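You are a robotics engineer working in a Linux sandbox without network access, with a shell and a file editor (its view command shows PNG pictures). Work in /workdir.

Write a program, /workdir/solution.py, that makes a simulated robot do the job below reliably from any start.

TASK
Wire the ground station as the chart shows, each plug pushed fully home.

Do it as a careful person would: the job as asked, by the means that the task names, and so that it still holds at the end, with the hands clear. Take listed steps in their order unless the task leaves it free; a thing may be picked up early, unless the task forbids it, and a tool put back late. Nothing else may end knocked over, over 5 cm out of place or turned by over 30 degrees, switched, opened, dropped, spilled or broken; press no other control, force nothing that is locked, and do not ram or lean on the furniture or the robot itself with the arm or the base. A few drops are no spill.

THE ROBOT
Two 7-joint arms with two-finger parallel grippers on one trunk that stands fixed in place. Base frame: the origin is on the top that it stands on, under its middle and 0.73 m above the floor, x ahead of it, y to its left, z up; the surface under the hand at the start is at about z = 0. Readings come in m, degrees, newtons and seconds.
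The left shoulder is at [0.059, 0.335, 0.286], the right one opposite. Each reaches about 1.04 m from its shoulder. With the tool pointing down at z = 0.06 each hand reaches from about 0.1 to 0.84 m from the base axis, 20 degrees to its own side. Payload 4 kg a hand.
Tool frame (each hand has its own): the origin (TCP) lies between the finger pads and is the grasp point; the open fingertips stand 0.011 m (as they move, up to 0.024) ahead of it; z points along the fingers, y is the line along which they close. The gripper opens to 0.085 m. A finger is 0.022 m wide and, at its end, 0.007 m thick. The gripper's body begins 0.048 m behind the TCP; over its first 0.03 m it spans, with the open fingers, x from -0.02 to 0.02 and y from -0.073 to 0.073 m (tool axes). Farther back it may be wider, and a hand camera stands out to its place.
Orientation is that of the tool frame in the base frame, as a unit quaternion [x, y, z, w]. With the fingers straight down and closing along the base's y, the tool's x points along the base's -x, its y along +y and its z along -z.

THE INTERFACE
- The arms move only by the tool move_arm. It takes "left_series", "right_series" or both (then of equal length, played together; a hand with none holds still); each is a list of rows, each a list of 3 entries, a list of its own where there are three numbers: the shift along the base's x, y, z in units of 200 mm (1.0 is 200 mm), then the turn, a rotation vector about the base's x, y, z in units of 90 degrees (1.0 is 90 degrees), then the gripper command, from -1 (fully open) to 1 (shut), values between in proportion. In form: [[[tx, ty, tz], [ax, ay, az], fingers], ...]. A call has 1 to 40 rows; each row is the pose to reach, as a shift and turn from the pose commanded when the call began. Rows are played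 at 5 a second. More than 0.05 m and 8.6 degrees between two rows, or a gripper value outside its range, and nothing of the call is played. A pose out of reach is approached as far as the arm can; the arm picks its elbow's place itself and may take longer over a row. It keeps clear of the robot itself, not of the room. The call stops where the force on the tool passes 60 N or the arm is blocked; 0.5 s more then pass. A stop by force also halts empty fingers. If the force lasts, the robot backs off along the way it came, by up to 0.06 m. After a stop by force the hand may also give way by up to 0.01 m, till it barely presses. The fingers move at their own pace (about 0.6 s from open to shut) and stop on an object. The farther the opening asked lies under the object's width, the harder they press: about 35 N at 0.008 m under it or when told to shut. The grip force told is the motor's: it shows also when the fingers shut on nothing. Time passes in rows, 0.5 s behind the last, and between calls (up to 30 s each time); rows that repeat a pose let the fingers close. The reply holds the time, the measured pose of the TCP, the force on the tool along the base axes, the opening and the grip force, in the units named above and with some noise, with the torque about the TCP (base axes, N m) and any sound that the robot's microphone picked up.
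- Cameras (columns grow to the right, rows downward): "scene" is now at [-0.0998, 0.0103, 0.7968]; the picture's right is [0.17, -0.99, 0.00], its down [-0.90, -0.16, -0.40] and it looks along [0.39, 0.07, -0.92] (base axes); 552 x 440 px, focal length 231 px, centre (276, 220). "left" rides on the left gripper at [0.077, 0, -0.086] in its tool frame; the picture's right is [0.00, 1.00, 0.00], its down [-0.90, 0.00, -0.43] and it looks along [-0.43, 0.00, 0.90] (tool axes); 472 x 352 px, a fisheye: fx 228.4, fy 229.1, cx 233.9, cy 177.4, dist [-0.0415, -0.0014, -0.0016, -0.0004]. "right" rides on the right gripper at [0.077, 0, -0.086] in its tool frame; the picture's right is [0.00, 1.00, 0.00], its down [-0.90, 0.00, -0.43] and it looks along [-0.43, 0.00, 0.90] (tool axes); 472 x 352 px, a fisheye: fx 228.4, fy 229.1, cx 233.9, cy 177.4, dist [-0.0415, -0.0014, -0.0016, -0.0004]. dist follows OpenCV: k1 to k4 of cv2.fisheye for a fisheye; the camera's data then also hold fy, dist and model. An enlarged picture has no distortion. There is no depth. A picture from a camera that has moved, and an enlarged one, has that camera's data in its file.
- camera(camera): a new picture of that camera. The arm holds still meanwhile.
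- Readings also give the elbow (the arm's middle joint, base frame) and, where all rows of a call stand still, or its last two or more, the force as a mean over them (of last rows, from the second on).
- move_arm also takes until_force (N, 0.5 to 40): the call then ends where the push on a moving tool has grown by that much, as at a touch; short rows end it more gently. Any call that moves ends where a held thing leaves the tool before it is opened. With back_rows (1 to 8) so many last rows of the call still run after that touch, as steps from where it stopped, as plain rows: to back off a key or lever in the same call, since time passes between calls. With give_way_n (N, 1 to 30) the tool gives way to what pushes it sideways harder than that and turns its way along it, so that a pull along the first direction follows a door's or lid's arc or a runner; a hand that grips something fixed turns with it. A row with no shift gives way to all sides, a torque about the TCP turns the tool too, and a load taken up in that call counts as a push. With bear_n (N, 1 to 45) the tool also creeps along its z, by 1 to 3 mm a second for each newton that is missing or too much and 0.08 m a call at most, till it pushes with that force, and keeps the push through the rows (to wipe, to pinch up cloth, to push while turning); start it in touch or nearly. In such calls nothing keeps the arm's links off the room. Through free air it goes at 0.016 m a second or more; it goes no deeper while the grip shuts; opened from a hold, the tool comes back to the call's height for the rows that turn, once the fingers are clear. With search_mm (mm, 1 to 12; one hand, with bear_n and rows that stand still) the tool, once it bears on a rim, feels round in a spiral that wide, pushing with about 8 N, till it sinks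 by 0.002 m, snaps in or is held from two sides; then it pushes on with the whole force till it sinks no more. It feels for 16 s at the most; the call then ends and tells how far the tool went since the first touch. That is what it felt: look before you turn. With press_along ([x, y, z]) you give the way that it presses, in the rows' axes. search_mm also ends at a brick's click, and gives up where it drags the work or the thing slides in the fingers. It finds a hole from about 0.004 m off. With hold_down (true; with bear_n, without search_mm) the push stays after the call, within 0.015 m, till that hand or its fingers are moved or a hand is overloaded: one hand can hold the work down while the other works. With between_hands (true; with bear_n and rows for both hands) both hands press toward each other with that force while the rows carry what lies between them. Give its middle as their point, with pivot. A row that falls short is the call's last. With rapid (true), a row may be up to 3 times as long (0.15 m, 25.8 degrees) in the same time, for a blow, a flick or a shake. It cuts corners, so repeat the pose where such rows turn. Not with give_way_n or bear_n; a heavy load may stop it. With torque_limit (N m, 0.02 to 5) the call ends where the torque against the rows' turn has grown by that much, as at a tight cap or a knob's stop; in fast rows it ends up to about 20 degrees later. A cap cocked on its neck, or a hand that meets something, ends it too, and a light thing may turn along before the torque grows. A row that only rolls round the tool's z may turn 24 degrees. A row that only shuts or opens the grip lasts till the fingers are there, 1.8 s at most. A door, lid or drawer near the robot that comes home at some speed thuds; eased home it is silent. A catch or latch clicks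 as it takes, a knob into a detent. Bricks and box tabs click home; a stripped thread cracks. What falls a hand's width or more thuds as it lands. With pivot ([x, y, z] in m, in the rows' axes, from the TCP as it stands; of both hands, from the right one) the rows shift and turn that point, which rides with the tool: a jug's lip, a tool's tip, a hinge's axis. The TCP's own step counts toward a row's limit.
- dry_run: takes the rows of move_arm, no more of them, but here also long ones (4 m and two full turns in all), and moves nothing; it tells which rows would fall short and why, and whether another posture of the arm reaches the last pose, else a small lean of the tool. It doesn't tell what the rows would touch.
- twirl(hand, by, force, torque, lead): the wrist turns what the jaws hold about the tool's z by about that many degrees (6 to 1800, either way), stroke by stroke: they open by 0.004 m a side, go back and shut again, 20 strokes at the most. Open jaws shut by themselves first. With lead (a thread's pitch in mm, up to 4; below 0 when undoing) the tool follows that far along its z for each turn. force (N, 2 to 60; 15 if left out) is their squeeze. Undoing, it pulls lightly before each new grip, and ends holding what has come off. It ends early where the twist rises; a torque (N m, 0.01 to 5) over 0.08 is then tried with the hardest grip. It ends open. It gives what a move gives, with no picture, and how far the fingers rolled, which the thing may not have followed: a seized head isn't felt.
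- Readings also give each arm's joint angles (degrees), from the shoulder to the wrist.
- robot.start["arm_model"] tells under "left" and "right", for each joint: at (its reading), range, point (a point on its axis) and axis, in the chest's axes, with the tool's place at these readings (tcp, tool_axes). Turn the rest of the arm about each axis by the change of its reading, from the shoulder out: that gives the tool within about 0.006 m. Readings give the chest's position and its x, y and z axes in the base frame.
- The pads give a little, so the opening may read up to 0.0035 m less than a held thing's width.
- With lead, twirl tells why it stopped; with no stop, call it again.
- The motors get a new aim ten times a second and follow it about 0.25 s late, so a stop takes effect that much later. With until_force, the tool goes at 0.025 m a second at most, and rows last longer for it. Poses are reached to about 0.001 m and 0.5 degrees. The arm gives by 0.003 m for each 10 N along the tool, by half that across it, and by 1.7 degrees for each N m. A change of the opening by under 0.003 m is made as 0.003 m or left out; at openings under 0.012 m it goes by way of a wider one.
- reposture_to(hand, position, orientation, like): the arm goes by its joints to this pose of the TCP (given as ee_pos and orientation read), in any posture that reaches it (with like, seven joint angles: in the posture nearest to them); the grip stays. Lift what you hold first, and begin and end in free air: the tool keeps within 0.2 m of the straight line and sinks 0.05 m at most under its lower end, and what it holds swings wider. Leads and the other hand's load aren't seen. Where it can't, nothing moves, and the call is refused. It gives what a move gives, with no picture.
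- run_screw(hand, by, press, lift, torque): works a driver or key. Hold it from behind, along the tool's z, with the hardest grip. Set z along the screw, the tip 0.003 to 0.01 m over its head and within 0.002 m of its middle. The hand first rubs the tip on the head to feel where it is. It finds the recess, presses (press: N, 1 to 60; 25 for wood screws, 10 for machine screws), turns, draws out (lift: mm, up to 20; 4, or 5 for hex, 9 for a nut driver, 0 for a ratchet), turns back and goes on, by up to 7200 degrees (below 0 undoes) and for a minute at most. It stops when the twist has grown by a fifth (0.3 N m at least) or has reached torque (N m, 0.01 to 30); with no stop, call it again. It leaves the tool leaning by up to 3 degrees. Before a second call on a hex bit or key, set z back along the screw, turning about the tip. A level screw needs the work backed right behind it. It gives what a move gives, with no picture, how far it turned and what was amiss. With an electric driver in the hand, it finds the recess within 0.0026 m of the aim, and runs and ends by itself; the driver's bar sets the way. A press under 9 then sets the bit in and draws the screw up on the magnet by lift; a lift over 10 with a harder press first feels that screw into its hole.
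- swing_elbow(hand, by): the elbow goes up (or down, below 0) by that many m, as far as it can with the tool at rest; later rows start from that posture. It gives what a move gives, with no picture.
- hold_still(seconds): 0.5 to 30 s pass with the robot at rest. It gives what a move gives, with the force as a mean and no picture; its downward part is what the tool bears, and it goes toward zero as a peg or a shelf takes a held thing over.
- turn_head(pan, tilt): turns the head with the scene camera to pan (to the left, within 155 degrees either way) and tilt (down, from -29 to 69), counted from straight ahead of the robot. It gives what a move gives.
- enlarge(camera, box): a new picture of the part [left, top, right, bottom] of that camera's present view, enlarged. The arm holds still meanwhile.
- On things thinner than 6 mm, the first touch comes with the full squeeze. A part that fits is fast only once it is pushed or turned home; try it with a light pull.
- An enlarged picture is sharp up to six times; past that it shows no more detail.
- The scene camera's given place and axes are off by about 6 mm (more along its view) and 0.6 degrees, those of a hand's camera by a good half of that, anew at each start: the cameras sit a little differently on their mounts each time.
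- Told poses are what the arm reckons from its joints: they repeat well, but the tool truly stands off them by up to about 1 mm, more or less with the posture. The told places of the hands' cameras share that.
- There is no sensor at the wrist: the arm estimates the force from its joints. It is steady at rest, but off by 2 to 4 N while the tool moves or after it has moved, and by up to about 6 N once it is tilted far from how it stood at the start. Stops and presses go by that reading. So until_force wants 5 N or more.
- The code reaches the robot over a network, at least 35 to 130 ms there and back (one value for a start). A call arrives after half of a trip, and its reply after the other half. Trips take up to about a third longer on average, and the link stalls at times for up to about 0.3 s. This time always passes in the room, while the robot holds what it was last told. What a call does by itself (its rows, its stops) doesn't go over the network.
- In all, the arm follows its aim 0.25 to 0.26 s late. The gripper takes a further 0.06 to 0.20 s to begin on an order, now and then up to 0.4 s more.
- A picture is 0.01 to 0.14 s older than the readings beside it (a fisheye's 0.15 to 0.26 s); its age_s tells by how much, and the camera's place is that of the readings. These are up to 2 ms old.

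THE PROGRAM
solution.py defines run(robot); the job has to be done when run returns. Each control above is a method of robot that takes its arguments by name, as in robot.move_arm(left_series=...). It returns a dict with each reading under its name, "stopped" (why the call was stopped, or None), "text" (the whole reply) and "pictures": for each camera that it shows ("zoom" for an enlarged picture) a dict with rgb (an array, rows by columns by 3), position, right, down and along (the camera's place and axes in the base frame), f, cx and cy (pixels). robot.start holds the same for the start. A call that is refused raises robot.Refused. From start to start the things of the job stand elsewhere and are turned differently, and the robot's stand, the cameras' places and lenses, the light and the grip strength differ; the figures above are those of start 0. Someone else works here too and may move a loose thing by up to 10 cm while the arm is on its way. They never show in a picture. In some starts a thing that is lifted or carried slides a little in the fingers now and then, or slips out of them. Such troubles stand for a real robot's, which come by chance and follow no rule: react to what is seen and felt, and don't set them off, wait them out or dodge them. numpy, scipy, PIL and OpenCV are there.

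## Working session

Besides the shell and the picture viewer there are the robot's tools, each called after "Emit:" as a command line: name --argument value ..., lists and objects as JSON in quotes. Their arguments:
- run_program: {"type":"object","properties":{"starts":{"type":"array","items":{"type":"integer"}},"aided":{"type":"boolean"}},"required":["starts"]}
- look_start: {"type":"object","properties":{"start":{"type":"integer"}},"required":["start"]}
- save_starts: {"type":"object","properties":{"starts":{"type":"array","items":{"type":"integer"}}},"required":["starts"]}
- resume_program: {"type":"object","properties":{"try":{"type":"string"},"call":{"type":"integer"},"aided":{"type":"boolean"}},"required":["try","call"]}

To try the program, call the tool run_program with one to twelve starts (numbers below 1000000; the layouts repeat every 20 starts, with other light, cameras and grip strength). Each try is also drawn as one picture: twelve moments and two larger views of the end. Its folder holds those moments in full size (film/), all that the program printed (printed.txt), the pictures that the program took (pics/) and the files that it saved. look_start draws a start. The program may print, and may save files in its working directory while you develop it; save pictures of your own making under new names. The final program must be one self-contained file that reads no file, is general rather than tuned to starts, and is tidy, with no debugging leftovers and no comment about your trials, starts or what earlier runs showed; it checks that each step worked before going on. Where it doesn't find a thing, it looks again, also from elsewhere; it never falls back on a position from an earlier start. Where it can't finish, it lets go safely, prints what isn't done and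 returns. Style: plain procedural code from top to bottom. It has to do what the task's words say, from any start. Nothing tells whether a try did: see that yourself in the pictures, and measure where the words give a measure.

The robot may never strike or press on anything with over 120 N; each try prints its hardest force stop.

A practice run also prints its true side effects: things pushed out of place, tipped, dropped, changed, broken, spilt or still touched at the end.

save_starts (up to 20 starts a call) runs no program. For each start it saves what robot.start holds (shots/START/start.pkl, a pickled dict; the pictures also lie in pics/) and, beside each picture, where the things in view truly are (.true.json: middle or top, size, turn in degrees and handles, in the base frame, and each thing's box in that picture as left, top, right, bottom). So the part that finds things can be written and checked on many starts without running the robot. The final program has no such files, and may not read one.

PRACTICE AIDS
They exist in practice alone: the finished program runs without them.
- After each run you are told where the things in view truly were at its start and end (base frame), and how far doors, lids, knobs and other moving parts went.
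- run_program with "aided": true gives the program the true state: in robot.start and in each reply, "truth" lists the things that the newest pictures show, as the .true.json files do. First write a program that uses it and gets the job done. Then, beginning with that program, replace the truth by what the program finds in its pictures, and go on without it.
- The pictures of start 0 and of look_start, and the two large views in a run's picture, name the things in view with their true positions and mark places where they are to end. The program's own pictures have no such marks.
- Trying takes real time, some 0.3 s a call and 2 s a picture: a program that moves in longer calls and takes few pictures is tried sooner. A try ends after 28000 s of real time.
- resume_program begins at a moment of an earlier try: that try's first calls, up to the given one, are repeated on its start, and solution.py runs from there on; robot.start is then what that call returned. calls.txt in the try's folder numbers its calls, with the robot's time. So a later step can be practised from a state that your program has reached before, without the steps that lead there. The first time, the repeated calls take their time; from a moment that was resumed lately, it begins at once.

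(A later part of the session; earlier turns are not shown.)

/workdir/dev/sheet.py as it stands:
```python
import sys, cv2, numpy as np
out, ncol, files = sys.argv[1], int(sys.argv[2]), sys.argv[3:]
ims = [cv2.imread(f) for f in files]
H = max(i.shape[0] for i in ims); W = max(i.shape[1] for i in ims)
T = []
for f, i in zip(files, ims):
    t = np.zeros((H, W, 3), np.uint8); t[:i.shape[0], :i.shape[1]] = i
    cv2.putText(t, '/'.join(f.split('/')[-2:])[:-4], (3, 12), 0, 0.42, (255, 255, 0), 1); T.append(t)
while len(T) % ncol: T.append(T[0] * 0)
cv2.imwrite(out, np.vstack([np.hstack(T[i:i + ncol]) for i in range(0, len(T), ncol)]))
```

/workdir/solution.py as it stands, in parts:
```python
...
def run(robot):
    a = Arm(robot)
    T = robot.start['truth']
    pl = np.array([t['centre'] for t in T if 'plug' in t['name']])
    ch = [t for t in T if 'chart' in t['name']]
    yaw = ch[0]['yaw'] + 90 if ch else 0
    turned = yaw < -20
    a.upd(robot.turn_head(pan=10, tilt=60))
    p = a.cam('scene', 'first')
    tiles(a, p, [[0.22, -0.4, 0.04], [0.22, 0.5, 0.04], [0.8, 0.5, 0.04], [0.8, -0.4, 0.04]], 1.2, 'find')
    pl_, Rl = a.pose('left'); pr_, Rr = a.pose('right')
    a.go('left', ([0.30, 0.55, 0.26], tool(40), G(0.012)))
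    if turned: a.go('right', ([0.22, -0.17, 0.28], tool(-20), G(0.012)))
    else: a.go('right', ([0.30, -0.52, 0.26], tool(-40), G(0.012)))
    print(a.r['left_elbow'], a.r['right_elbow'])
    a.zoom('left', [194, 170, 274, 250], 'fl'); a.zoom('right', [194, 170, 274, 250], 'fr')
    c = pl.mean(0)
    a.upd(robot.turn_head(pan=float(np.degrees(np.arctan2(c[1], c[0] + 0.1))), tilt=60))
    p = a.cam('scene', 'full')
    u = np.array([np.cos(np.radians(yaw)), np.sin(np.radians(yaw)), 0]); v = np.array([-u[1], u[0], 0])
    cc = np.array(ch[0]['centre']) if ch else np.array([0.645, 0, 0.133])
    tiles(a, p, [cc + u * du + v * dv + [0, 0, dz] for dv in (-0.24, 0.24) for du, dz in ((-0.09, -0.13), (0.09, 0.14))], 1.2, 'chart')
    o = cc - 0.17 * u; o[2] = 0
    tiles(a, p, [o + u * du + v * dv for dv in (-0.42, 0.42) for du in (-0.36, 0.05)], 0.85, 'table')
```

Emit:
run_program --starts '[0,1,2,3,4,5,6,7,8,9]' --aided true

```text
start 0: the program ran to its end; ended at 9 s after 13 calls; force stops 0; side effects: none; picture: runs/007_start0/film.png
truly, at the start (base frame, m): power lead middle [0.204, 0.091, 0.003]; power plug middle [0.19, 0.311, 0.006], turned -36.0 degrees; power plug middle [0.218, -0.13, 0.006], turned -29.0 degrees; video lead middle [0.243, -0.014, 0.003]; video plug middle [0.212, 0.207, 0.006], turned 70.0 degrees; video plug middle [0.234, -0.236, 0.006], turned 14.0 degrees; power lead middle [0.312, -0.092, 0.004]; power plug middle [0.341, 0.127, 0.006], turned 29.0 degrees; power plug middle [0.285, -0.311, 0.006], turned -130.0 degrees; video lead middle [0.32, 0.031, 0.003]; video plug middle [0.297, 0.253, 0.006], turned -71.0 degrees; video plug middle [0.362, -0.188, 0.006], turned -39.0 degrees; power lead middle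 [0.379, 0.077, 0.003]; power plug middle [0.357, 0.298, 0.006], turned -63.0 degrees; power plug middle [0.401, -0.143, 0.006], turned -45.0 degrees; wiring chart middle [0.643, 0.008, 0.133], turned -89.0 degrees
truly, at the end (base frame, m): power lead middle [0.204, 0.091, 0.003]; power plug middle [0.19, 0.311, 0.006], turned -36.0 degrees; power plug middle [0.218, -0.13, 0.006], turned -29.0 degrees; video lead middle [0.243, -0.014, 0.003]; video plug middle [0.212, 0.207, 0.006], turned 70.0 degrees; video plug middle [0.234, -0.236, 0.006], turned 14.0 degrees; power lead middle [0.312, -0.092, 0.004]; power plug middle [0.341, 0.127, 0.006], turned 29.0 degrees; power plug middle [0.285, -0.311, 0.006], turned -130.0 degrees; video lead middle [0.32, 0.031, 0.003]; video plug middle [0.297, 0.253, 0.006], turned -71.0 degrees; video plug middle [0.362, -0.188, 0.006], turned -39.0 degrees; power lead middle [0.379, 0.077, 0.003]; power plug middle [0.357, 0.298, 0.006], turned -63.0 degrees; power plug middle [0.401, -0.143, 0.006], turned -45.0 degrees; scrap tray middle [0.388, -0.46, 0.012], turned -90.0 degrees
go left 11 rows t 5.0 [0.301, 0.5494, 0.26] [-0.34, 0.94, 0.0, 0.001] F [0.3, 0.3, -1.7] w 0.0116 0.1 J [-79.6, 8.8, -42.0, 108.7, 6.4, 64.8, 175.4] None real 2.5
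go right 9 rows t 7.5 [0.2992, -0.5206, 0.2597] [0.341, 0.94, -0.001, -0.002] F [1.3, -1.0, -0.3] w 0.0116 0.1 J [-103.6, 16.3, -78.9, 111.0, 17.6, 67.1, 158.1] None real 1.9
[0.0638, 0.3903, 0.702] [0.0231, -0.4371, 0.6911]

start 1: the program ran to its end; ended at 10 s after 13 calls; force stops 0; side effects: none; picture: runs/007_start1/film.png
truly, at the start (base frame, m): power lead middle [0.315, -0.098, 0.003]; power plug middle [0.351, 0.12, 0.006], turned -69.0 degrees; power plug middle [0.278, -0.316, 0.006], turned 87.0 degrees; video lead middle [0.299, -0.025, 0.005]; video plug middle [0.295, 0.196, 0.006], turned -156.0 degrees; video plug middle [0.321, -0.243, 0.006], turned -74.0 degrees; power lead middle [0.291, 0.05, 0.003]; power plug middle [0.262, 0.269, 0.006], turned -46.0 degrees; power plug middle [0.33, -0.167, 0.006], turned -87.0 degrees; video lead middle [0.331, 0.056, 0.003]; video plug middle [0.298, 0.276, 0.006], turned -68.0 degrees; video plug middle [0.375, -0.162, 0.006], turned -56.0 degrees; power lead middle [0.419, -0.118, 0.003]; power plug middle [0.406, 0.103, 0.006], turned -65.0 degrees; power plug middle [0.432, -0.339, 0.006], turned -47.0 degrees; wiring chart middle [0.649, -0.065, 0.133], turned -90.0 degrees
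truly, at the end (base frame, m): power lead middle [0.315, -0.098, 0.003]; power plug middle [0.351, 0.12, 0.006], turned -69.0 degrees; power plug middle [0.278, -0.316, 0.006], turned 87.0 degrees; video lead middle [0.299, -0.025, 0.005]; video plug middle [0.295, 0.196, 0.006], turned -156.0 degrees; video plug middle [0.321, -0.243, 0.006], turned -74.0 degrees; power lead middle [0.291, 0.05, 0.003]; power plug middle [0.262, 0.269, 0.006], turned -46.0 degrees; power plug middle [0.33, -0.167, 0.006], turned -87.0 degrees; video lead middle [0.331, 0.056, 0.003]; video plug middle [0.298, 0.276, 0.006], turned -68.0 degrees; video plug middle [0.375, -0.162, 0.006], turned -56.0 degrees; power lead middle [0.419, -0.118, 0.003]; power plug middle [0.406, 0.103, 0.006], turned -65.0 degrees; power plug middle [0.432, -0.339, 0.006], turned -47.0 degrees; scrap tray middle [0.388, -0.46, 0.012], turned -90.0 degrees
go left 10 rows t 4.6 [0.2997, 0.5505, 0.2601] [-0.343, 0.939, -0.003, 0.002] F [0.1, -0.7, -0.5] w 0.012 0.0 J [-80.7, 8.8, -42.5, 108.7, 6.1, 64.8, 175.7] None real 2.4
go right 9 rows t 7.8 [0.3008, -0.519, 0.2599] [0.341, 0.94, 0.001, -0.001] F [0.4, -0.1, -1.3] w 0.0116 0.1 J [-75.3, 5.4, -39.6, 111.5, 3.7, 64.5, 174.2] None real 3.2
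[0.0631, 0.3902, 0.7019] [0.062, -0.366, 0.7051]

start 2: the program ran to its end; ended at 11 s after 15 calls; force stops 0; side effects: none; picture: runs/007_start2/film.png
truly, at the start (base frame, m): power lead middle [0.308, -0.128, 0.003]; power plug middle [0.258, 0.088, 0.006], turned -72.0 degrees; power plug middle [0.359, -0.343, 0.006], turned -64.0 degrees; video lead middle [0.392, 0.106, 0.003]; video plug middle [0.447, 0.317, 0.006], turned -116.0 degrees; video plug middle [0.337, -0.104, 0.006], turned -97.0 degrees; power lead middle [0.328, -0.044, 0.003]; power plug middle [0.343, 0.177, 0.006], turned 28.0 degrees; power plug middle [0.31, -0.264, 0.006], turned -95.0 degrees; video lead middle [0.411, 0.056, 0.004]; video plug middle [0.356, 0.271, 0.006], turned -18.0 degrees; video plug middle [0.441, -0.165, 0.006], turned -85.0 degrees; power lead middle [0.435, -0.124, 0.003]; power plug middle [0.447, 0.097, 0.006], turned -80.0 degrees; power plug middle [0.426, -0.344, 0.006], turned -78.0 degrees; wiring chart middle [0.648, 0.031, 0.133], turned -87.0 degrees
truly, at the end (base frame, m): power lead middle [0.308, -0.128, 0.003]; power plug middle [0.258, 0.088, 0.006], turned -72.0 degrees; power plug middle [0.359, -0.343, 0.006], turned -64.0 degrees; video lead middle [0.392, 0.106, 0.003]; video plug middle [0.447, 0.317, 0.006], turned -116.0 degrees; video plug middle [0.337, -0.104, 0.006], turned -97.0 degrees; power lead middle [0.328, -0.044, 0.003]; power plug middle [0.343, 0.177, 0.006], turned 28.0 degrees; power plug middle [0.31, -0.264, 0.006], turned -95.0 degrees; video lead middle [0.411, 0.056, 0.004]; video plug middle [0.356, 0.271, 0.006], turned -18.0 degrees; video plug middle [0.441, -0.165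, 0.006], turned -85.0 degrees; power lead middle [0.435, -0.124, 0.003]; power plug middle [0.447, 0.097, 0.006], turned -80.0 degrees; power plug middle [0.426, -0.344, 0.006], turned -78.0 degrees; scrap tray middle [0.388, -0.46, 0.012], turned -90.0 degrees
go left 10 rows t 5.5 [0.2995, 0.5504, 0.2598] [-0.341, 0.94, -0.001, -0.001] F [1.3, 2.1, -0.2] w 0.0119 0.1 J [-79.9, 9.0, -42.0, 108.6, 6.5, 65.0, 175.6] None real 2.7
go right 9 rows t 8.1 [0.3002, -0.52, 0.2598] [0.341, 0.94, 0.003, 0.0] F [0.7, 0.3, -1.1] w 0.0119 0.0 J [-102.4, 14.2, -75.2, 111.0, 14.7, 66.1, 161.6] None real 1.9
[0.064, 0.3908, 0.702] [0.029, -0.4228, 0.6951]

start 3: the program ran to its end; ended at 8 s after 17 calls; force stops 0; side effects: none; picture: runs/007_start3/film.png
truly, at the start (base frame, m): power lead middle [0.214, 0.198, 0.003]; power plug middle [0.328, 0.388, 0.006], turned -100.0 degrees; power plug middle [0.101, 0.008, 0.006], turned -82.0 degrees; video lead middle [0.375, 0.33, 0.003]; video plug middle [0.53, 0.491, 0.006], turned -128.0 degrees; video plug middle [0.22, 0.169, 0.006], turned -122.0 degrees; power lead middle [0.483, 0.216, 0.003]; power plug middle [0.642, 0.37, 0.006], turned -115.0 degrees; power plug middle [0.323, 0.063, 0.006], turned -97.0 degrees; video lead middle [0.347, 0.181, 0.004]; video plug middle [0.502, 0.334, 0.006], turned -167.0 degrees; video plug middle [0.18, 0.037, 0.006], turned -164.0 degrees; power lead middle [0.382, 0.225, 0.003]; power plug middle [0.512, 0.404, 0.006], turned -107.0 degrees; power plug middle [0.254, 0.046, 0.006], turned -90.0 degrees; wiring chart middle [0.578, 0.018, 0.133], turned -133.0 degrees
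truly, at the end (base frame, m): power lead middle [0.214, 0.198, 0.003]; power plug middle [0.328, 0.388, 0.006], turned -100.0 degrees; power plug middle [0.101, 0.008, 0.006], turned -82.0 degrees; video lead middle [0.375, 0.33, 0.003]; video plug middle [0.53, 0.491, 0.006], turned -128.0 degrees; video plug middle [0.22, 0.169, 0.006], turned -122.0 degrees; power lead middle [0.483, 0.216, 0.003]; power plug middle [0.642, 0.37, 0.006], turned -115.0 degrees; power plug middle [0.323, 0.063, 0.006], turned -97.0 degrees; video lead middle [0.347, 0.181, 0.004]; video plug middle [0.502, 0.334, 0.006], turned -167.0 degrees; video plug middle [0.18, 0.037, 0.006], turned -164.0 degrees; power lead middle [0.382, 0.225, 0.003]; power plug middle [0.512, 0.404, 0.006], turned -107.0 degrees; power plug middle [0.254, 0.046, 0.006], turned -90.0 degrees; scrap tray middle [0.055, -0.14, 0.012], turned -135.0 degrees
go left 5 rows t 3.3 [0.2996, 0.549, 0.2595] [-0.345, 0.939, -0.001, 0.003] F [0.4, -0.7, 0.3] w 0.012 0.2 J [3.0, 6.2, 51.2, 111.5, -5.7, 64.5, -169.8] None real 1.3
go right 7 rows t 5.3 [0.2199, -0.1705, 0.2795] [0.173, 0.985, 0.003, 0.001] F [-0.6, -1.6, 0.4] w 0.0116 0.0 J [47.7, -9.6, 2.8, 120.4, 0.3, 68.8, 114.8] None real 1.4
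[0.1129, 0.3349, 0.7029] [0.0171, -0.386, 0.7008]

start 4: the program ran to its end; ended at 10 s after 13 calls; force stops 0; side effects: none; picture: runs/007_start4/film.png
truly, at the start (base frame, m): power lead middle [0.316, -0.093, 0.004]; power plug middle [0.244, 0.115, 0.006], turned -102.0 degrees; power plug middle [0.38, -0.305, 0.006], turned -151.0 degrees; video lead middle [0.394, 0.086, 0.005]; video plug middle [0.444, 0.303, 0.006], turned -31.0 degrees; video plug middle [0.339, -0.131, 0.008], turned -161.0 degrees; power lead middle [0.314, -0.105, 0.003]; power plug middle [0.361, 0.108, 0.008], turned -9.0 degrees; power plug middle [0.285, -0.319, 0.006], turned -164.0 degrees; video lead middle [0.362, -0.007, 0.003]; video plug middle [0.367, 0.215, 0.006], turned -90.0 degrees; video plug middle [0.371, -0.228, 0.006], turned -176.0 degrees; power lead middle [0.358, 0.006, 0.003]; power plug middle [0.317, 0.223, 0.006], turned 125.0 degrees; power plug middle [0.4, -0.212, 0.006], turned 101.0 degrees; wiring chart middle [0.647, 0.005, 0.133], turned -90.0 degrees
truly, at the end (base frame, m): power lead middle [0.316, -0.093, 0.004]; power plug middle [0.244, 0.115, 0.006], turned -102.0 degrees; power plug middle [0.38, -0.305, 0.006], turned -151.0 degrees; video lead middle [0.394, 0.086, 0.005]; video plug middle [0.444, 0.303, 0.006], turned -31.0 degrees; video plug middle [0.339, -0.131, 0.008], turned -161.0 degrees; power lead middle [0.314, -0.105, 0.003]; power plug middle [0.361, 0.108, 0.008], turned -9.0 degrees; power plug middle [0.285, -0.319, 0.006], turned -164.0 degrees; video lead middle [0.362, -0.007, 0.003]; video plug middle [0.367, 0.215, 0.006], turned -90.0 degrees; video plug middle [0.371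, -0.228, 0.006], turned -176.0 degrees; power lead middle [0.358, 0.006, 0.003]; power plug middle [0.317, 0.223, 0.006], turned 125.0 degrees; power plug middle [0.4, -0.212, 0.006], turned 101.0 degrees; scrap tray middle [0.388, -0.46, 0.012], turned -90.0 degrees
go left 9 rows t 4.4 [0.2997, 0.5504, 0.2601] [-0.34, 0.941, 0.0, 0.0] F [-1.8, -3.3, 2.0] w 0.0116 0.0 J [-80.0, 8.9, -42.1, 108.6, 6.5, 64.9, 175.7] None real 2.0
go right 11 rows t 7.5 [0.2995, -0.5208, 0.2594] [0.34, 0.94, 0.002, 0.001] F [0.9, 1.8, 0.3] w 0.012 0.2 J [-71.2, 4.9, -34.4, 111.7, 2.7, 64.2, 175.9] None real 2.4
[0.064, 0.3898, 0.702] [0.0641, -0.363, 0.7051]

start 5: the program ran to its end; ended at 9 s after 17 calls; force stops 0; side effects: none; picture: runs/007_start5/film.png
truly, at the start (base frame, m): power lead middle [0.245, 0.224, 0.003]; power plug middle [0.404, 0.378, 0.006], turned -115.0 degrees; power plug middle [0.086, 0.07, 0.006], turned -97.0 degrees; video lead middle [0.362, 0.147, 0.003]; video plug middle [0.469, 0.342, 0.006], turned -112.0 degrees; video plug middle [0.242, -0.041, 0.006], turned -127.0 degrees; power lead middle [0.365, 0.279, 0.003]; power plug middle [0.514, 0.443, 0.006], turned -79.0 degrees; power plug middle [0.217, 0.115, 0.006], turned -70.0 degrees; video lead middle [0.368, 0.218, 0.004]; video plug middle [0.518, 0.372, 0.006], turned -61.0 degrees; video plug middle [0.215, 0.066, 0.006], turned -170.0 degrees; power lead middle [0.471, 0.265, 0.003]; power plug middle [0.598, 0.447, 0.006], turned 52.0 degrees; power plug middle [0.34, 0.087, 0.006], turned 47.0 degrees; wiring chart middle [0.634, 0.064, 0.133], turned -134.0 degrees
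truly, at the end (base frame, m): power lead middle [0.245, 0.224, 0.003]; power plug middle [0.404, 0.378, 0.006], turned -115.0 degrees; power plug middle [0.086, 0.07, 0.006], turned -97.0 degrees; video lead middle [0.362, 0.147, 0.003]; video plug middle [0.469, 0.342, 0.006], turned -112.0 degrees; video plug middle [0.242, -0.041, 0.006], turned -127.0 degrees; power lead middle [0.365, 0.279, 0.003]; power plug middle [0.514, 0.443, 0.006], turned -79.0 degrees; power plug middle [0.217, 0.115, 0.006], turned -70.0 degrees; video lead middle [0.368, 0.218, 0.004]; video plug middle [0.518, 0.372, 0.006], turned -61.0 degrees; video plug middle [0.215, 0.066, 0.006], turned -170.0 degrees; power lead middle [0.471, 0.265, 0.003]; power plug middle [0.598, 0.447, 0.006], turned 52.0 degrees; power plug middle [0.34, 0.087, 0.006], turned 47.0 degrees; scrap tray middle [0.09, -0.105, 0.012], turned -135.0 degrees
go left 5 rows t 3.3 [0.2998, 0.5504, 0.2596] [-0.342, 0.94, 0.0, 0.0] F [0.9, -1.6, 0.2] w 0.012 0.1 J [-16.6, 5.6, 29.0, 110.6, -3.0, 64.6, -173.3] None real 1.1
go right 7 rows t 6.1 [0.2208, -0.1697, 0.2808] [0.172, 0.985, 0.001, 0.001] F [0.4, -0.6, 0.3] w 0.0115 0.1 J [40.7, -9.2, -3.3, 119.9, -0.5, 69.2, 116.4] None real 1.9
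[0.1009, 0.349, 0.7041] [0.0122, -0.3781, 0.701]

start 6: the program ran to its end; ended at 7 s after 17 calls; force stops 0; side effects: none; picture: runs/007_start6/film.png
truly, at the start (base frame, m): power lead middle [0.193, 0.228, 0.003]; power plug middle [0.37, 0.362, 0.006], turned 28.0 degrees; power plug middle [0.026, 0.084, 0.006], turned 35.0 degrees; video lead middle [0.323, 0.343, 0.004]; video plug middle [0.47, 0.51, 0.006], turned -132.0 degrees; video plug middle [0.185, 0.168, 0.006], turned -93.0 degrees; power lead middle [0.273, 0.126, 0.003]; power plug middle [0.427, 0.285, 0.006], turned -113.0 degrees; power plug middle [0.12, -0.034, 0.006], turned -95.0 degrees; video lead middle [0.353, 0.095, 0.003]; video plug middle [0.512, 0.252, 0.006], turned -129.0 degrees; video plug middle [0.193, -0.062, 0.006], turned -123.0 degrees; power lead middle [0.385, 0.212, 0.003]; power plug middle [0.516, 0.391, 0.006], turned -105.0 degrees; power plug middle [0.255, 0.034, 0.006], turned -87.0 degrees; wiring chart middle [0.639, 0.068, 0.133], turned -134.0 degrees
truly, at the end (base frame, m): power lead middle [0.193, 0.228, 0.003]; power plug middle [0.37, 0.362, 0.006], turned 28.0 degrees; power plug middle [0.026, 0.084, 0.006], turned 35.0 degrees; video lead middle [0.323, 0.343, 0.004]; video plug middle [0.47, 0.51, 0.006], turned -132.0 degrees; video plug middle [0.185, 0.168, 0.006], turned -93.0 degrees; power lead middle [0.273, 0.126, 0.003]; power plug middle [0.427, 0.285, 0.006], turned -113.0 degrees; power plug middle [0.12, -0.034, 0.006], turned -95.0 degrees; video lead middle [0.353, 0.095, 0.003]; video plug middle [0.512, 0.252, 0.006], turned -129.0 degrees; video plug middle [0.193, -0.062, 0.006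], turned -123.0 degrees; power lead middle [0.385, 0.212, 0.003]; power plug middle [0.516, 0.391, 0.006], turned -105.0 degrees; power plug middle [0.255, 0.034, 0.006], turned -87.0 degrees; scrap tray middle [0.055, -0.14, 0.012], turned -135.0 degrees
go left 5 rows t 3.1 [0.2995, 0.5499, 0.2598] [-0.344, 0.939, -0.003, 0.002] F [1.5, -1.2, -0.2] w 0.0121 0.1 J [-2.4, 6.0, 45.3, 111.1, -5.2, 64.7, -170.4] None real 1.3
go right 6 rows t 5.0 [0.2203, -0.1706, 0.28] [0.171, 0.985, 0.0, -0.001] F [-0.2, -0.4, -2.0] w 0.0121 0.1 J [44.3, -9.2, -0.1, 120.0, -0.1, 69.2, 115.9] None real 1.4
[0.1091, 0.3391, 0.704] [0.0149, -0.381, 0.7011]

start 7: the program ran to its end; ended at 10 s after 13 calls; force stops 0; side effects: none; picture: runs/007_start7/film.png
truly, at the start (base frame, m): power lead middle [0.216, 0.065, 0.003]; power plug middle [0.213, 0.286, 0.006], turned -75.0 degrees; power plug middle [0.22, -0.157, 0.006], turned 42.0 degrees; video lead middle [0.238, -0.019, 0.003]; video plug middle [0.225, 0.204, 0.006], turned 87.0 degrees; video plug middle [0.253, -0.242, 0.006], turned 77.0 degrees; power lead middle [0.428, -0.073, 0.003]; power plug middle [0.449, 0.147, 0.006], turned 8.0 degrees; power plug middle [0.424, -0.294, 0.006], turned -57.0 degrees; video lead middle [0.325, 0.061, 0.003]; video plug middle [0.277, 0.28, 0.006], turned -71.0 degrees; video plug middle [0.373, -0.157, 0.006], turned -66.0 degrees; power lead middle [0.422, 0.033, 0.004]; power plug middle [0.418, 0.253, 0.006], turned -70.0 degrees; power plug middle [0.442, -0.185, 0.006], turned -77.0 degrees; wiring chart middle [0.646, 0.02, 0.133], turned -90.0 degrees
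truly, at the end (base frame, m): power lead middle [0.216, 0.065, 0.003]; power plug middle [0.213, 0.286, 0.006], turned -75.0 degrees; power plug middle [0.22, -0.157, 0.006], turned 42.0 degrees; video lead middle [0.238, -0.019, 0.003]; video plug middle [0.225, 0.204, 0.006], turned 87.0 degrees; video plug middle [0.253, -0.242, 0.006], turned 77.0 degrees; power lead middle [0.428, -0.073, 0.003]; power plug middle [0.449, 0.147, 0.006], turned 8.0 degrees; power plug middle [0.424, -0.294, 0.006], turned -57.0 degrees; video lead middle [0.325, 0.061, 0.003]; video plug middle [0.277, 0.28, 0.006], turned -71.0 degrees; video plug middle [0.373, -0.157, 0.006], turned -66.0 degrees; power lead middle [0.422, 0.033, 0.004]; power plug middle [0.418, 0.253, 0.006], turned -70.0 degrees; power plug middle [0.442, -0.185, 0.006], turned -77.0 degrees; scrap tray middle [0.388, -0.46, 0.012], turned -90.0 degrees
go left 11 rows t 5.2 [0.2998, 0.5506, 0.26] [-0.341, 0.94, -0.003, -0.001] F [-0.3, 0.1, 0.9] w 0.0121 0.1 J [-80.5, 9.1, -42.6, 108.4, 6.5, 65.1, 175.6] None real 2.7
go right 9 rows t 8.4 [0.3005, -0.5199, 0.2608] [0.342, 0.94, -0.002, -0.002] F [-0.5, 1.0, 0.1] w 0.0124 0.2 J [-104.5, 18.9, -82.8, 110.8, 20.5, 68.2, 154.1] None real 2.3
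[0.0629, 0.392, 0.702] [0.0169, -0.4541, 0.686]

start 8: the program ran to its end; ended at 11 s after 13 calls; force stops 0; side effects: none; picture: runs/007_start8/film.png
truly, at the start (base frame, m): power lead middle [0.303, -0.089, 0.003]; power plug middle [0.238, 0.122, 0.006], turned 43.0 degrees; power plug middle [0.368, -0.3, 0.006], turned -84.0 degrees; video lead middle [0.25, -0.048, 0.004]; video plug middle [0.288, 0.171, 0.006], turned -75.0 degrees; video plug middle [0.245, -0.269, 0.006], turned -90.0 degrees; power lead middle [0.293, 0.097, 0.003]; power plug middle [0.291, 0.318, 0.006], turned 85.0 degrees; power plug middle [0.292, -0.125, 0.006], turned 74.0 degrees; video lead middle [0.334, 0.07, 0.003]; video plug middle [0.324, 0.294, 0.006], turned -81.0 degrees; video plug middle [0.343, -0.153, 0.006], turned -76.0 degrees; power lead middle [0.406, 0.049, 0.003]; power plug middle [0.383, 0.269, 0.006], turned -63.0 degrees; power plug middle [0.428, -0.172, 0.006], turned -45.0 degrees; wiring chart middle [0.647, 0.005, 0.133], turned -90.0 degrees
truly, at the end (base frame, m): power lead middle [0.303, -0.089, 0.003]; power plug middle [0.238, 0.122, 0.006], turned 43.0 degrees; power plug middle [0.368, -0.3, 0.006], turned -84.0 degrees; video lead middle [0.25, -0.048, 0.004]; video plug middle [0.288, 0.171, 0.006], turned -75.0 degrees; video plug middle [0.245, -0.269, 0.006], turned -90.0 degrees; power lead middle [0.293, 0.097, 0.003]; power plug middle [0.291, 0.318, 0.006], turned 85.0 degrees; power plug middle [0.292, -0.125, 0.006], turned 74.0 degrees; video lead middle [0.334, 0.07, 0.003]; video plug middle [0.324, 0.294, 0.006], turned -81.0 degrees; video plug middle [0.343, -0.153, 0.006],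 turned -76.0 degrees; power lead middle [0.406, 0.049, 0.003]; power plug middle [0.383, 0.269, 0.006], turned -63.0 degrees; power plug middle [0.428, -0.172, 0.006], turned -45.0 degrees; scrap tray middle [0.388, -0.46, 0.012], turned -90.0 degrees
go left 10 rows t 5.5 [0.3009, 0.5493, 0.2605] [-0.34, 0.941, 0.0, -0.001] F [-0.1, -2.4, -1.5] w 0.0115 0.1 J [-79.2, 8.9, -41.7, 108.5, 6.5, 65.1, 175.5] None real 2.3
go right 10 rows t 8.5 [0.2991, -0.5204, 0.2604] [0.341, 0.94, 0.001, 0.001] F [1.7, 0.1, -0.4] w 0.0115 0.1 J [-70.3, 4.6, -33.5, 111.8, 2.7, 64.3, 175.8] None real 1.6
[0.0641, 0.3911, 0.7019] [0.064, -0.361, 0.7059]

start 9: the program ran to its end; ended at 8 s after 17 calls; force stops 0; side effects: none; picture: runs/007_start9/film.png
truly, at the start (base frame, m): power lead middle [0.28, 0.306, 0.003]; power plug middle [0.441, 0.458, 0.006], turned -115.0 degrees; power plug middle [0.12, 0.154, 0.006], turned -97.0 degrees; video lead middle [0.335, 0.125, 0.003]; video plug middle [0.45, 0.316, 0.006], turned -113.0 degrees; video plug middle [0.219, -0.067, 0.006], turned -114.0 degrees; power lead middle [0.343, 0.247, 0.003]; power plug middle [0.506, 0.396, 0.006], turned -139.0 degrees; power plug middle [0.181, 0.096, 0.006], turned -109.0 degrees; video lead middle [0.403, 0.284, 0.003]; video plug middle [0.542, 0.458, 0.006], turned 175.0 degrees; video plug middle [0.263, 0.11, 0.006], turned -132.0 degrees; power lead middle [0.462, 0.192, 0.003]; power plug middle [0.621, 0.345, 0.006], turned -101.0 degrees; power plug middle [0.303, 0.038, 0.006], turned -98.0 degrees; wiring chart middle [0.598, 0.033, 0.133], turned -134.0 degrees
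truly, at the end (base frame, m): power lead middle [0.28, 0.306, 0.003]; power plug middle [0.441, 0.458, 0.006], turned -115.0 degrees; power plug middle [0.12, 0.154, 0.006], turned -97.0 degrees; video lead middle [0.335, 0.125, 0.003]; video plug middle [0.45, 0.316, 0.006], turned -113.0 degrees; video plug middle [0.219, -0.067, 0.006], turned -114.0 degrees; power lead middle [0.343, 0.247, 0.003]; power plug middle [0.506, 0.396, 0.006], turned -139.0 degrees; power plug middle [0.181, 0.096, 0.006], turned -109.0 degrees; video lead middle [0.403, 0.284, 0.003]; video plug middle [0.542, 0.458, 0.006], turned 175.0 degrees; video plug middle [0.263, 0.11, 0.006], turned -132.0 degrees; power lead middle [0.462, 0.192, 0.003]; power plug middle [0.621, 0.345, 0.006], turned -101.0 degrees; power plug middle [0.303, 0.038, 0.006], turned -98.0 degrees; scrap tray middle [0.055, -0.14, 0.012], turned -135.0 degrees
go left 5 rows t 3.4 [0.3002, 0.5504, 0.2606] [-0.342, 0.94, -0.002, 0.001] F [0.6, 0.5, 0.4] w 0.0117 0.0 J [13.7, 8.4, 64.8, 111.1, -8.6, 65.5, -165.6] None real 1.4
go right 7 rows t 5.5 [0.2198, -0.1704, 0.2798] [0.173, 0.985, 0.002, -0.001] F [-1.2, 0.1, 1.3] w 0.012 0.0 J [44.6, -9.4, 0.2, 120.2, -0.2, 69.1, 115.8] None real 1.6
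[0.127, 0.323, 0.7011] [0.015, -0.382, 0.7011]
```

```bash
cd /workdir; sed -i "s/^    a = Arm(robot)/    a = Arm(robot); sys.stdout = open('log.txt', 'w', buffering=1)/" solution.py; python3 dev/sheet.py tmp/a.png 4 runs/007_start{0,1,2,3,4,5,6,7,8,9}/chart0.png; ls runs/007_start3/*.png runs/007_start0/*.png
```

```text
runs/007_start0/chart0.png
runs/007_start0/film.png
runs/007_start0/find0.png
runs/007_start0/find1.png
runs/007_start0/first.png
runs/007_start0/fl.png
runs/007_start0/fr.png
runs/007_start0/full.png
runs/007_start0/table0.png
runs/007_start0/table1.png
runs/007_start3/chart0.png
runs/007_start3/film.png
runs/007_start3/find0.png
runs/007_start3/find1.png
runs/007_start3/first.png
runs/007_start3/fl.png
runs/007_start3/fr.png
runs/007_start3/full.png
runs/007_start3/table0.png
runs/007_start3/table1.png
runs/007_start3/table2.png
runs/007_start3/table3.png
runs/007_start3/table4.png
runs/007_start3/table5.png
```

Emit:
run_program --starts '[10,11,12,13,14,15,16,17,18,19]' --aided true

```text
start 10: the program ran to its end; ended at 10 s after 13 calls; force stops 0; side effects: none; picture: runs/008_start10/film.png
truly, at the start (base frame, m): power lead middle [0.323, -0.093, 0.003]; power plug middle [0.304, 0.127, 0.006], turned -64.0 degrees; power plug middle [0.343, -0.313, 0.006], turned -46.0 degrees; video lead middle [0.281, -0.027, 0.003]; video plug middle [0.279, 0.196, 0.006], turned -83.0 degrees; video plug middle [0.282, -0.251, 0.006], turned -78.0 degrees; power lead middle [0.412, -0.077, 0.003]; power plug middle [0.427, 0.144, 0.006], turned -73.0 degrees; power plug middle [0.397, -0.298, 0.006], turned -55.0 degrees; video lead middle [0.377, 0.103, 0.003]; video plug middle [0.402, 0.325, 0.006], turned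 -90.0 degrees; video plug middle [0.352, -0.119, 0.006], turned -84.0 degrees; power lead middle [0.442, 0.04, 0.003]; power plug middle [0.442, 0.261, 0.006], turned -69.0 degrees; power plug middle [0.441, -0.182, 0.006], turned -51.0 degrees; wiring chart middle [0.65, 0.013, 0.133], turned -91.0 degrees
truly, at the end (base frame, m): power lead middle [0.323, -0.093, 0.003]; power plug middle [0.304, 0.127, 0.006], turned -64.0 degrees; power plug middle [0.343, -0.313, 0.006], turned -46.0 degrees; video lead middle [0.281, -0.027, 0.003]; video plug middle [0.279, 0.196, 0.006], turned -83.0 degrees; video plug middle [0.282, -0.251, 0.006], turned -78.0 degrees; power lead middle [0.412, -0.077, 0.003]; power plug middle [0.427, 0.144, 0.006], turned -73.0 degrees; power plug middle [0.397, -0.298, 0.006], turned -55.0 degrees; video lead middle [0.377, 0.103, 0.003]; video plug middle [0.402, 0.325, 0.006], turned -90.0 degrees; video plug middle [0.352, -0.119, 0.006], turned -84.0 degrees; power lead middle [0.442, 0.04, 0.003]; power plug middle [0.442, 0.261, 0.006], turned -69.0 degrees; power plug middle [0.441, -0.182, 0.006], turned -51.0 degrees; scrap tray middle [0.388, -0.46, 0.012], turned -90.0 degrees

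start 11: the program ran to its end; ended at 8 s after 17 calls; force stops 0; side effects: none; picture: runs/008_start11/film.png
truly, at the start (base frame, m): power lead middle [0.264, 0.243, 0.003]; power plug middle [0.378, 0.432, 0.006], turned -71.0 degrees; power plug middle [0.151, 0.052, 0.006], turned -93.0 degrees; video lead middle [0.328, 0.302, 0.004]; video plug middle [0.476, 0.467, 0.006], turned -147.0 degrees; video plug middle [0.175, 0.141, 0.006], turned -68.0 degrees; power lead middle [0.38, 0.281, 0.003]; power plug middle [0.526, 0.447, 0.006], turned -110.0 degrees; power plug middle [0.235, 0.115, 0.006], turned -92.0 degrees; video lead middle [0.453, 0.271, 0.003]; video plug middle [0.61, 0.431, 0.006], turned -128.0 degrees; video plug middle [0.297, 0.112, 0.006], turned -122.0 degrees; power lead middle [0.425, 0.196, 0.003]; power plug middle [0.6, 0.332, 0.006], turned -121.0 degrees; power plug middle [0.251, 0.06, 0.006], turned -103.0 degrees; wiring chart middle [0.604, 0.042, 0.133], turned -133.0 degrees
truly, at the end (base frame, m): power lead middle [0.264, 0.243, 0.003]; power plug middle [0.378, 0.432, 0.006], turned -71.0 degrees; power plug middle [0.151, 0.052, 0.006], turned -93.0 degrees; video lead middle [0.328, 0.302, 0.004]; video plug middle [0.476, 0.467, 0.006], turned -147.0 degrees; video plug middle [0.175, 0.141, 0.006], turned -68.0 degrees; power lead middle [0.38, 0.281, 0.003]; power plug middle [0.526, 0.447, 0.006], turned -110.0 degrees; power plug middle [0.235, 0.115, 0.006], turned -92.0 degrees; video lead middle [0.453, 0.271, 0.003]; video plug middle [0.61, 0.431, 0.006], turned -128.0 degrees; video plug middle [0.297, 0.112, 0.006], turned -122.0 degrees; power lead middle [0.425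, 0.196, 0.003]; power plug middle [0.6, 0.332, 0.006], turned -121.0 degrees; power plug middle [0.251, 0.06, 0.006], turned -103.0 degrees; scrap tray middle [0.091, -0.105, 0.012], turned -135.0 degrees

start 12: the program ran to its end; ended at 9 s after 13 calls; force stops 0; side effects: none; picture: runs/008_start12/film.png
truly, at the start (base frame, m): power lead middle [0.226, -0.1, 0.003]; power plug middle [0.231, 0.121, 0.006], turned -70.0 degrees; power plug middle [0.221, -0.321, 0.006], turned -52.0 degrees; video lead middle [0.338, 0.096, 0.003]; video plug middle [0.317, 0.317, 0.006], turned -66.0 degrees; video plug middle [0.335, -0.127, 0.006], turned -86.0 degrees; power lead middle [0.313, -0.007, 0.003]; power plug middle [0.308, 0.213, 0.006], turned -78.0 degrees; power plug middle [0.314, -0.228, 0.006], turned -70.0 degrees; video lead middle [0.419, 0.08, 0.003]; video plug middle [0.408, 0.304, 0.006], turned -81.0 degrees; video plug middle [0.429, -0.143, 0.006], turned -75.0 degrees; power lead middle [0.374, 0.041, 0.003]; power plug middle [0.369, 0.262, 0.006], turned -68.0 degrees; power plug middle [0.379, -0.18, 0.006], turned -50.0 degrees; wiring chart middle [0.635, -0.037, 0.133], turned -90.0 degrees
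truly, at the end (base frame, m): power lead middle [0.226, -0.1, 0.003]; power plug middle [0.231, 0.121, 0.006], turned -70.0 degrees; power plug middle [0.221, -0.321, 0.006], turned -52.0 degrees; video lead middle [0.338, 0.096, 0.003]; video plug middle [0.317, 0.317, 0.006], turned -66.0 degrees; video plug middle [0.335, -0.127, 0.006], turned -86.0 degrees; power lead middle [0.313, -0.007, 0.003]; power plug middle [0.308, 0.213, 0.006], turned -78.0 degrees; power plug middle [0.314, -0.228, 0.006], turned -70.0 degrees; video lead middle [0.419, 0.08, 0.003]; video plug middle [0.408, 0.304, 0.006], turned -81.0 degrees; video plug middle [0.429, -0.143, 0.006], turned -75.0 degrees; power lead middle [0.374, 0.041, 0.003]; power plug middle [0.369, 0.262, 0.006], turned -68.0 degrees; power plug middle [0.379, -0.18, 0.006], turned -50.0 degrees; scrap tray middle [0.388, -0.46, 0.012], turned -90.0 degrees

start 13: the program ran to its end; ended at 10 s after 13 calls; force stops 0; side effects: none; picture: runs/008_start13/film.png
truly, at the start (base frame, m): power lead middle [0.223, -0.113, 0.003]; power plug middle [0.23, 0.108, 0.006], turned 109.0 degrees; power plug middle [0.216, -0.335, 0.006], turned 94.0 degrees; video lead middle [0.276, 0.059, 0.003]; video plug middle [0.323, 0.277, 0.006], turned -32.0 degrees; video plug middle [0.205, -0.153, 0.006], turned -117.0 degrees; power lead middle [0.429, 0.08, 0.003]; power plug middle [0.415, 0.301, 0.006], turned -57.0 degrees; power plug middle [0.44, -0.141, 0.006], turned -70.0 degrees; video lead middle [0.336, -0.043, 0.003]; video plug middle [0.354, 0.18, 0.006], turned -82.0 degrees; video plug middle [0.317, -0.265, 0.006], turned -82.0 degrees; power lead middle [0.382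, -0.033, 0.003]; power plug middle [0.372, 0.187, 0.006], turned 103.0 degrees; power plug middle [0.365, -0.253, 0.006], turned 75.0 degrees; wiring chart middle [0.644, -0.029, 0.133], turned -90.0 degrees
truly, at the end (base frame, m): power lead middle [0.223, -0.113, 0.003]; power plug middle [0.23, 0.108, 0.006], turned 109.0 degrees; power plug middle [0.216, -0.335, 0.006], turned 94.0 degrees; video lead middle [0.276, 0.059, 0.003]; video plug middle [0.323, 0.277, 0.006], turned -32.0 degrees; video plug middle [0.205, -0.153, 0.006], turned -117.0 degrees; power lead middle [0.429, 0.08, 0.003]; power plug middle [0.415, 0.301, 0.006], turned -57.0 degrees; power plug middle [0.44, -0.141, 0.006], turned -70.0 degrees; video lead middle [0.336, -0.043, 0.003]; video plug middle [0.354, 0.18, 0.006], turned -82.0 degrees; video plug middle [0.317, -0.265, 0.006], turned -82.0 degrees; power lead middle [0.382, -0.033, 0.003]; power plug middle [0.372, 0.187, 0.006], turned 103.0 degrees; power plug middle [0.365, -0.253, 0.006], turned 75.0 degrees; scrap tray middle [0.388, -0.46, 0.012], turned -90.0 degrees

start 14: the program ran to its end; ended at 9 s after 13 calls; force stops 0; side effects: none; picture: runs/008_start14/film.png
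truly, at the start (base frame, m): power lead middle [0.232, 0.097, 0.003]; power plug middle [0.24, 0.318, 0.006], turned -71.0 degrees; power plug middle [0.224, -0.125, 0.006], turned -53.0 degrees; video lead middle [0.277, 0.084, 0.003]; video plug middle [0.275, 0.307, 0.006], turned -83.0 degrees; video plug middle [0.28, -0.14, 0.006], turned -77.0 degrees; power lead middle [0.314, 0.005, 0.003]; power plug middle [0.326, 0.226, 0.006], turned -72.0 degrees; power plug middle [0.301, -0.215, 0.006], turned -54.0 degrees; video lead middle [0.362, -0.059, 0.003]; video plug middle [0.359, 0.165, 0.006], turned -83.0 degrees; video plug middle [0.365, -0.282, 0.006], turned -77.0 degrees; power lead middle [0.447, -0.085, 0.003]; power plug middle [0.444, 0.136, 0.006], turned -68.0 degrees; power plug middle [0.451, -0.306, 0.006], turned -50.0 degrees; wiring chart middle [0.655, 0.058, 0.133], turned -91.0 degrees
truly, at the end (base frame, m): power lead middle [0.232, 0.097, 0.003]; power plug middle [0.24, 0.318, 0.006], turned -71.0 degrees; power plug middle [0.224, -0.125, 0.006], turned -53.0 degrees; video lead middle [0.277, 0.084, 0.003]; video plug middle [0.275, 0.307, 0.006], turned -83.0 degrees; video plug middle [0.28, -0.14, 0.006], turned -77.0 degrees; power lead middle [0.314, 0.005, 0.003]; power plug middle [0.326, 0.226, 0.006], turned -72.0 degrees; power plug middle [0.301, -0.215, 0.006], turned -54.0 degrees; video lead middle [0.362, -0.059, 0.003]; video plug middle [0.359, 0.165, 0.006], turned -83.0 degrees; video plug middle [0.365, -0.282, 0.006], turned -77.0 degrees; power lead middle [0.447, -0.085, 0.003]; power plug middle [0.444, 0.136, 0.006], turned -68.0 degrees; power plug middle [0.451, -0.306, 0.006], turned -50.0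 degrees; scrap tray middle [0.388, -0.46, 0.012], turned -90.0 degrees

start 15: the program ran to its end; ended at 7 s after 17 calls; force stops 0; side effects: none; picture: runs/008_start15/film.png
truly, at the start (base frame, m): power lead middle [0.289, 0.283, 0.003]; power plug middle [0.446, 0.439, 0.006], turned -8.0 degrees; power plug middle [0.133, 0.127, 0.006], turned 17.0 degrees; video lead middle [0.429, 0.331, 0.004]; video plug middle [0.587, 0.454, 0.006], turned -178.0 degrees; video plug middle [0.257, 0.218, 0.006], turned 174.0 degrees; power lead middle [0.428, 0.343, 0.003]; power plug middle [0.575, 0.509, 0.006], turned 51.0 degrees; power plug middle [0.281, 0.177, 0.006], turned 50.0 degrees; video lead middle [0.391, 0.17, 0.003]; video plug middle [0.57, 0.303, 0.006], turned 9.0 degrees; video plug middle [0.211, 0.037, 0.006], turned 12.0 degrees; power lead middle [0.514, 0.24, 0.003]; power plug middle [0.667, 0.397, 0.006], turned -134.0 degrees; power plug middle [0.353, 0.088, 0.006], turned -134.0 degrees; wiring chart middle [0.579, 0.013, 0.133], turned -134.0 degrees
truly, at the end (base frame, m): power lead middle [0.289, 0.283, 0.003]; power plug middle [0.446, 0.439, 0.006], turned -8.0 degrees; power plug middle [0.133, 0.127, 0.006], turned 17.0 degrees; video lead middle [0.429, 0.331, 0.004]; video plug middle [0.587, 0.454, 0.006], turned -178.0 degrees; video plug middle [0.257, 0.218, 0.006], turned 174.0 degrees; power lead middle [0.428, 0.343, 0.003]; power plug middle [0.575, 0.509, 0.006], turned 51.0 degrees; power plug middle [0.281, 0.177, 0.006], turned 50.0 degrees; video lead middle [0.391, 0.17, 0.003]; video plug middle [0.57, 0.303, 0.006], turned 9.0 degrees; video plug middle [0.211, 0.037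, 0.006], turned 12.0 degrees; power lead middle [0.514, 0.24, 0.003]; power plug middle [0.667, 0.397, 0.006], turned -134.0 degrees; power plug middle [0.353, 0.088, 0.006], turned -134.0 degrees; scrap tray middle [0.09, -0.105, 0.012], turned -135.0 degrees

start 16: the program ran to its end; ended at 11 s after 15 calls; force stops 0; side effects: none; picture: runs/008_start16/film.png
truly, at the start (base frame, m): power lead middle [0.251, -0.14, 0.003]; power plug middle [0.265, 0.081, 0.006], turned -84.0 degrees; power plug middle [0.233, -0.36, 0.006], turned -72.0 degrees; video lead middle [0.243, -0.065, 0.003]; video plug middle [0.26, 0.158, 0.006], turned -69.0 degrees; video plug middle [0.224, -0.288, 0.006], turned -70.0 degrees; power lead middle [0.391, -0.01, 0.003]; power plug middle [0.45, 0.203, 0.006], turned -109.0 degrees; power plug middle [0.334, -0.223, 0.006], turned 71.0 degrees; video lead middle [0.418, 0.079, 0.004]; video plug middle [0.416, 0.302, 0.006], turned 163.0 degrees; video plug middle [0.399, -0.144, 0.006], turned 77.0 degrees; power lead middle [0.43, -0.113, 0.003]; power plug middle [0.444, 0.108, 0.006], turned -19.0 degrees; power plug middle [0.417, -0.333, 0.006], turned 78.0 degrees; wiring chart middle [0.643, -0.001, 0.133], turned -88.0 degrees
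truly, at the end (base frame, m): power lead middle [0.251, -0.14, 0.003]; power plug middle [0.265, 0.081, 0.006], turned -84.0 degrees; power plug middle [0.233, -0.36, 0.006], turned -72.0 degrees; video lead middle [0.243, -0.065, 0.003]; video plug middle [0.26, 0.158, 0.006], turned -69.0 degrees; video plug middle [0.224, -0.288, 0.006], turned -70.0 degrees; power lead middle [0.391, -0.01, 0.003]; power plug middle [0.45, 0.203, 0.006], turned -109.0 degrees; power plug middle [0.334, -0.223, 0.006], turned 71.0 degrees; video lead middle [0.418, 0.079, 0.004]; video plug middle [0.416, 0.302, 0.006], turned 163.0 degrees; video plug middle [0.399, -0.144, 0.006], turned 77.0 degrees; power lead middle [0.43, -0.113, 0.003]; power plug middle [0.444, 0.108, 0.006], turned -19.0 degrees; power plug middle [0.417, -0.333, 0.006], turned 78.0 degrees; scrap tray middle [0.388, -0.46, 0.012], turned -90.0 degrees

start 17: the program ran to its end; ended at 9 s after 13 calls; force stops 0; side effects: none; picture: runs/008_start17/film.png
truly, at the start (base frame, m): power lead middle [0.228, 0.037, 0.003]; power plug middle [0.228, 0.259, 0.006], turned -1.0 degrees; power plug middle [0.232, -0.184, 0.006], turned -87.0 degrees; video lead middle [0.246, -0.066, 0.003]; video plug middle [0.289, 0.154, 0.006], turned -20.0 degrees; video plug middle [0.208, -0.286, 0.006], turned -96.0 degrees; power lead middle [0.334, -0.058, 0.004]; power plug middle [0.333, 0.162, 0.006], turned -155.0 degrees; power plug middle [0.352, -0.276, 0.006], turned 17.0 degrees; video lead middle [0.308, 0.011, 0.003]; video plug middle [0.32, 0.225, 0.006], turned -89.0 degrees; video plug middle [0.39, -0.188, 0.006], turned -9.0 degrees; power lead middle [0.431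, -0.071, 0.003]; power plug middle [0.422, 0.15, 0.006], turned -66.0 degrees; power plug middle [0.44, -0.292, 0.006], turned -48.0 degrees; scrap tray middle [0.388, -0.46, 0.012], turned -90.0 degrees
truly, at the end (base frame, m): power lead middle [0.228, 0.037, 0.003]; power plug middle [0.228, 0.259, 0.006], turned -1.0 degrees; power plug middle [0.232, -0.184, 0.006], turned -87.0 degrees; video lead middle [0.246, -0.066, 0.003]; video plug middle [0.289, 0.154, 0.006], turned -20.0 degrees; video plug middle [0.208, -0.286, 0.006], turned -96.0 degrees; power lead middle [0.334, -0.058, 0.004]; power plug middle [0.333, 0.162, 0.006], turned -155.0 degrees; power plug middle [0.352, -0.276, 0.006], turned 17.0 degrees; video lead middle [0.308, 0.011, 0.003]; video plug middle [0.32, 0.225, 0.006], turned -89.0 degrees; video plug middle [0.39, -0.188, 0.006], turned -9.0 degrees; power lead middle [0.431, -0.071, 0.003]; power plug middle [0.422, 0.15, 0.006], turned -66.0 degrees; power plug middle [0.44, -0.292, 0.006], turned -48.0 degrees; scrap tray middle [0.388, -0.46, 0.012], turned -90.0 degrees

start 18: the program ran to its end; ended at 8 s after 15 calls; force stops 0; side effects: none; picture: runs/008_start18/film.png
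truly, at the start (base frame, m): power lead middle [0.336, 0.342, 0.003]; power plug middle [0.499, 0.493, 0.006], turned -116.0 degrees; power plug middle [0.174, 0.192, 0.006], turned -98.0 degrees; video lead middle [0.372, 0.202, 0.003]; video plug middle [0.515, 0.375, 0.006], turned 41.0 degrees; video plug middle [0.234, 0.027, 0.006], turned 56.0 degrees; power lead middle [0.49, 0.306, 0.003]; power plug middle [0.641, 0.468, 0.006], turned 42.0 degrees; power plug middle [0.335, 0.148, 0.006], turned 12.0 degrees; video lead middle [0.504, 0.263, 0.003]; video plug middle [0.664, 0.418, 0.006], turned -130.0 degrees; video plug middle [0.343, 0.107, 0.006], turned -124.0 degrees; power lead middle [0.494, 0.16, 0.003]; power plug middle [0.658, 0.308, 0.006], turned -117.0 degrees; power plug middle [0.329, 0.012, 0.006], turned -99.0 degrees; wiring chart middle [0.678, 0.059, 0.133], turned -135.0 degrees
truly, at the end (base frame, m): power lead middle [0.336, 0.342, 0.003]; power plug middle [0.499, 0.493, 0.006], turned -116.0 degrees; power plug middle [0.174, 0.192, 0.006], turned -98.0 degrees; video lead middle [0.372, 0.202, 0.003]; video plug middle [0.515, 0.375, 0.006], turned 41.0 degrees; video plug middle [0.234, 0.027, 0.006], turned 56.0 degrees; power lead middle [0.49, 0.306, 0.003]; power plug middle [0.641, 0.468, 0.006], turned 42.0 degrees; power plug middle [0.335, 0.148, 0.006], turned 12.0 degrees; video lead middle [0.504, 0.263, 0.003]; video plug middle [0.664, 0.418, 0.006], turned -130.0 degrees; video plug middle [0.343, 0.107, 0.006], turned -124.0 degrees; power lead middle [0.494, 0.16, 0.003]; power plug middle [0.658, 0.308, 0.006], turned -117.0 degrees; power plug middle [0.329, 0.012, 0.006], turned -99.0 degrees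; scrap tray middle [0.161, -0.105, 0.012], turned -135.0 degrees

start 19: the program ran to its end; ended at 9 s after 13 calls; force stops 0; side effects: none; picture: runs/008_start19/film.png
truly, at the start (base frame, m): power lead middle [0.234, -0.024, 0.003]; power plug middle [0.222, 0.197, 0.006], turned -66.0 degrees; power plug middle [0.247, -0.245, 0.006], turned -48.0 degrees; video lead middle [0.305, 0.057, 0.003]; video plug middle [0.328, 0.279, 0.006], turned -90.0 degrees; video plug middle [0.282, -0.166, 0.006], turned -84.0 degrees; power lead middle [0.407, -0.099, 0.003]; power plug middle [0.447, 0.117, 0.006], turned -90.0 degrees; power plug middle [0.377, -0.316, 0.006], turned -96.0 degrees; video lead middle [0.428, 0.101, 0.003]; video plug middle [0.432, 0.324, 0.006], turned 75.0 degrees; video plug middle [0.441, -0.121, 0.006], turned -79.0 degrees; power lead middle [0.407, 0.012, 0.004]; power plug middle [0.404, 0.233, 0.006], turned -73.0 degrees; power plug middle [0.418, -0.208, 0.006], turned -73.0 degrees; wiring chart middle [0.643, 0.022, 0.133], turned -87.0 degrees
truly, at the end (base frame, m): power lead middle [0.234, -0.024, 0.003]; power plug middle [0.222, 0.197, 0.006], turned -66.0 degrees; power plug middle [0.247, -0.245, 0.006], turned -48.0 degrees; video lead middle [0.305, 0.057, 0.003]; video plug middle [0.328, 0.279, 0.006], turned -90.0 degrees; video plug middle [0.282, -0.166, 0.006], turned -84.0 degrees; power lead middle [0.407, -0.099, 0.003]; power plug middle [0.447, 0.117, 0.006], turned -90.0 degrees; power plug middle [0.377, -0.316, 0.006], turned -96.0 degrees; video lead middle [0.428, 0.101, 0.003]; video plug middle [0.432, 0.324, 0.006], turned 75.0 degrees; video plug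 middle [0.441, -0.121, 0.006], turned -79.0 degrees; power lead middle [0.407, 0.012, 0.004]; power plug middle [0.404, 0.233, 0.006], turned -73.0 degrees; power plug middle [0.418, -0.208, 0.006], turned -73.0 degrees; scrap tray middle [0.388, -0.46, 0.012], turned -90.0 degrees
```

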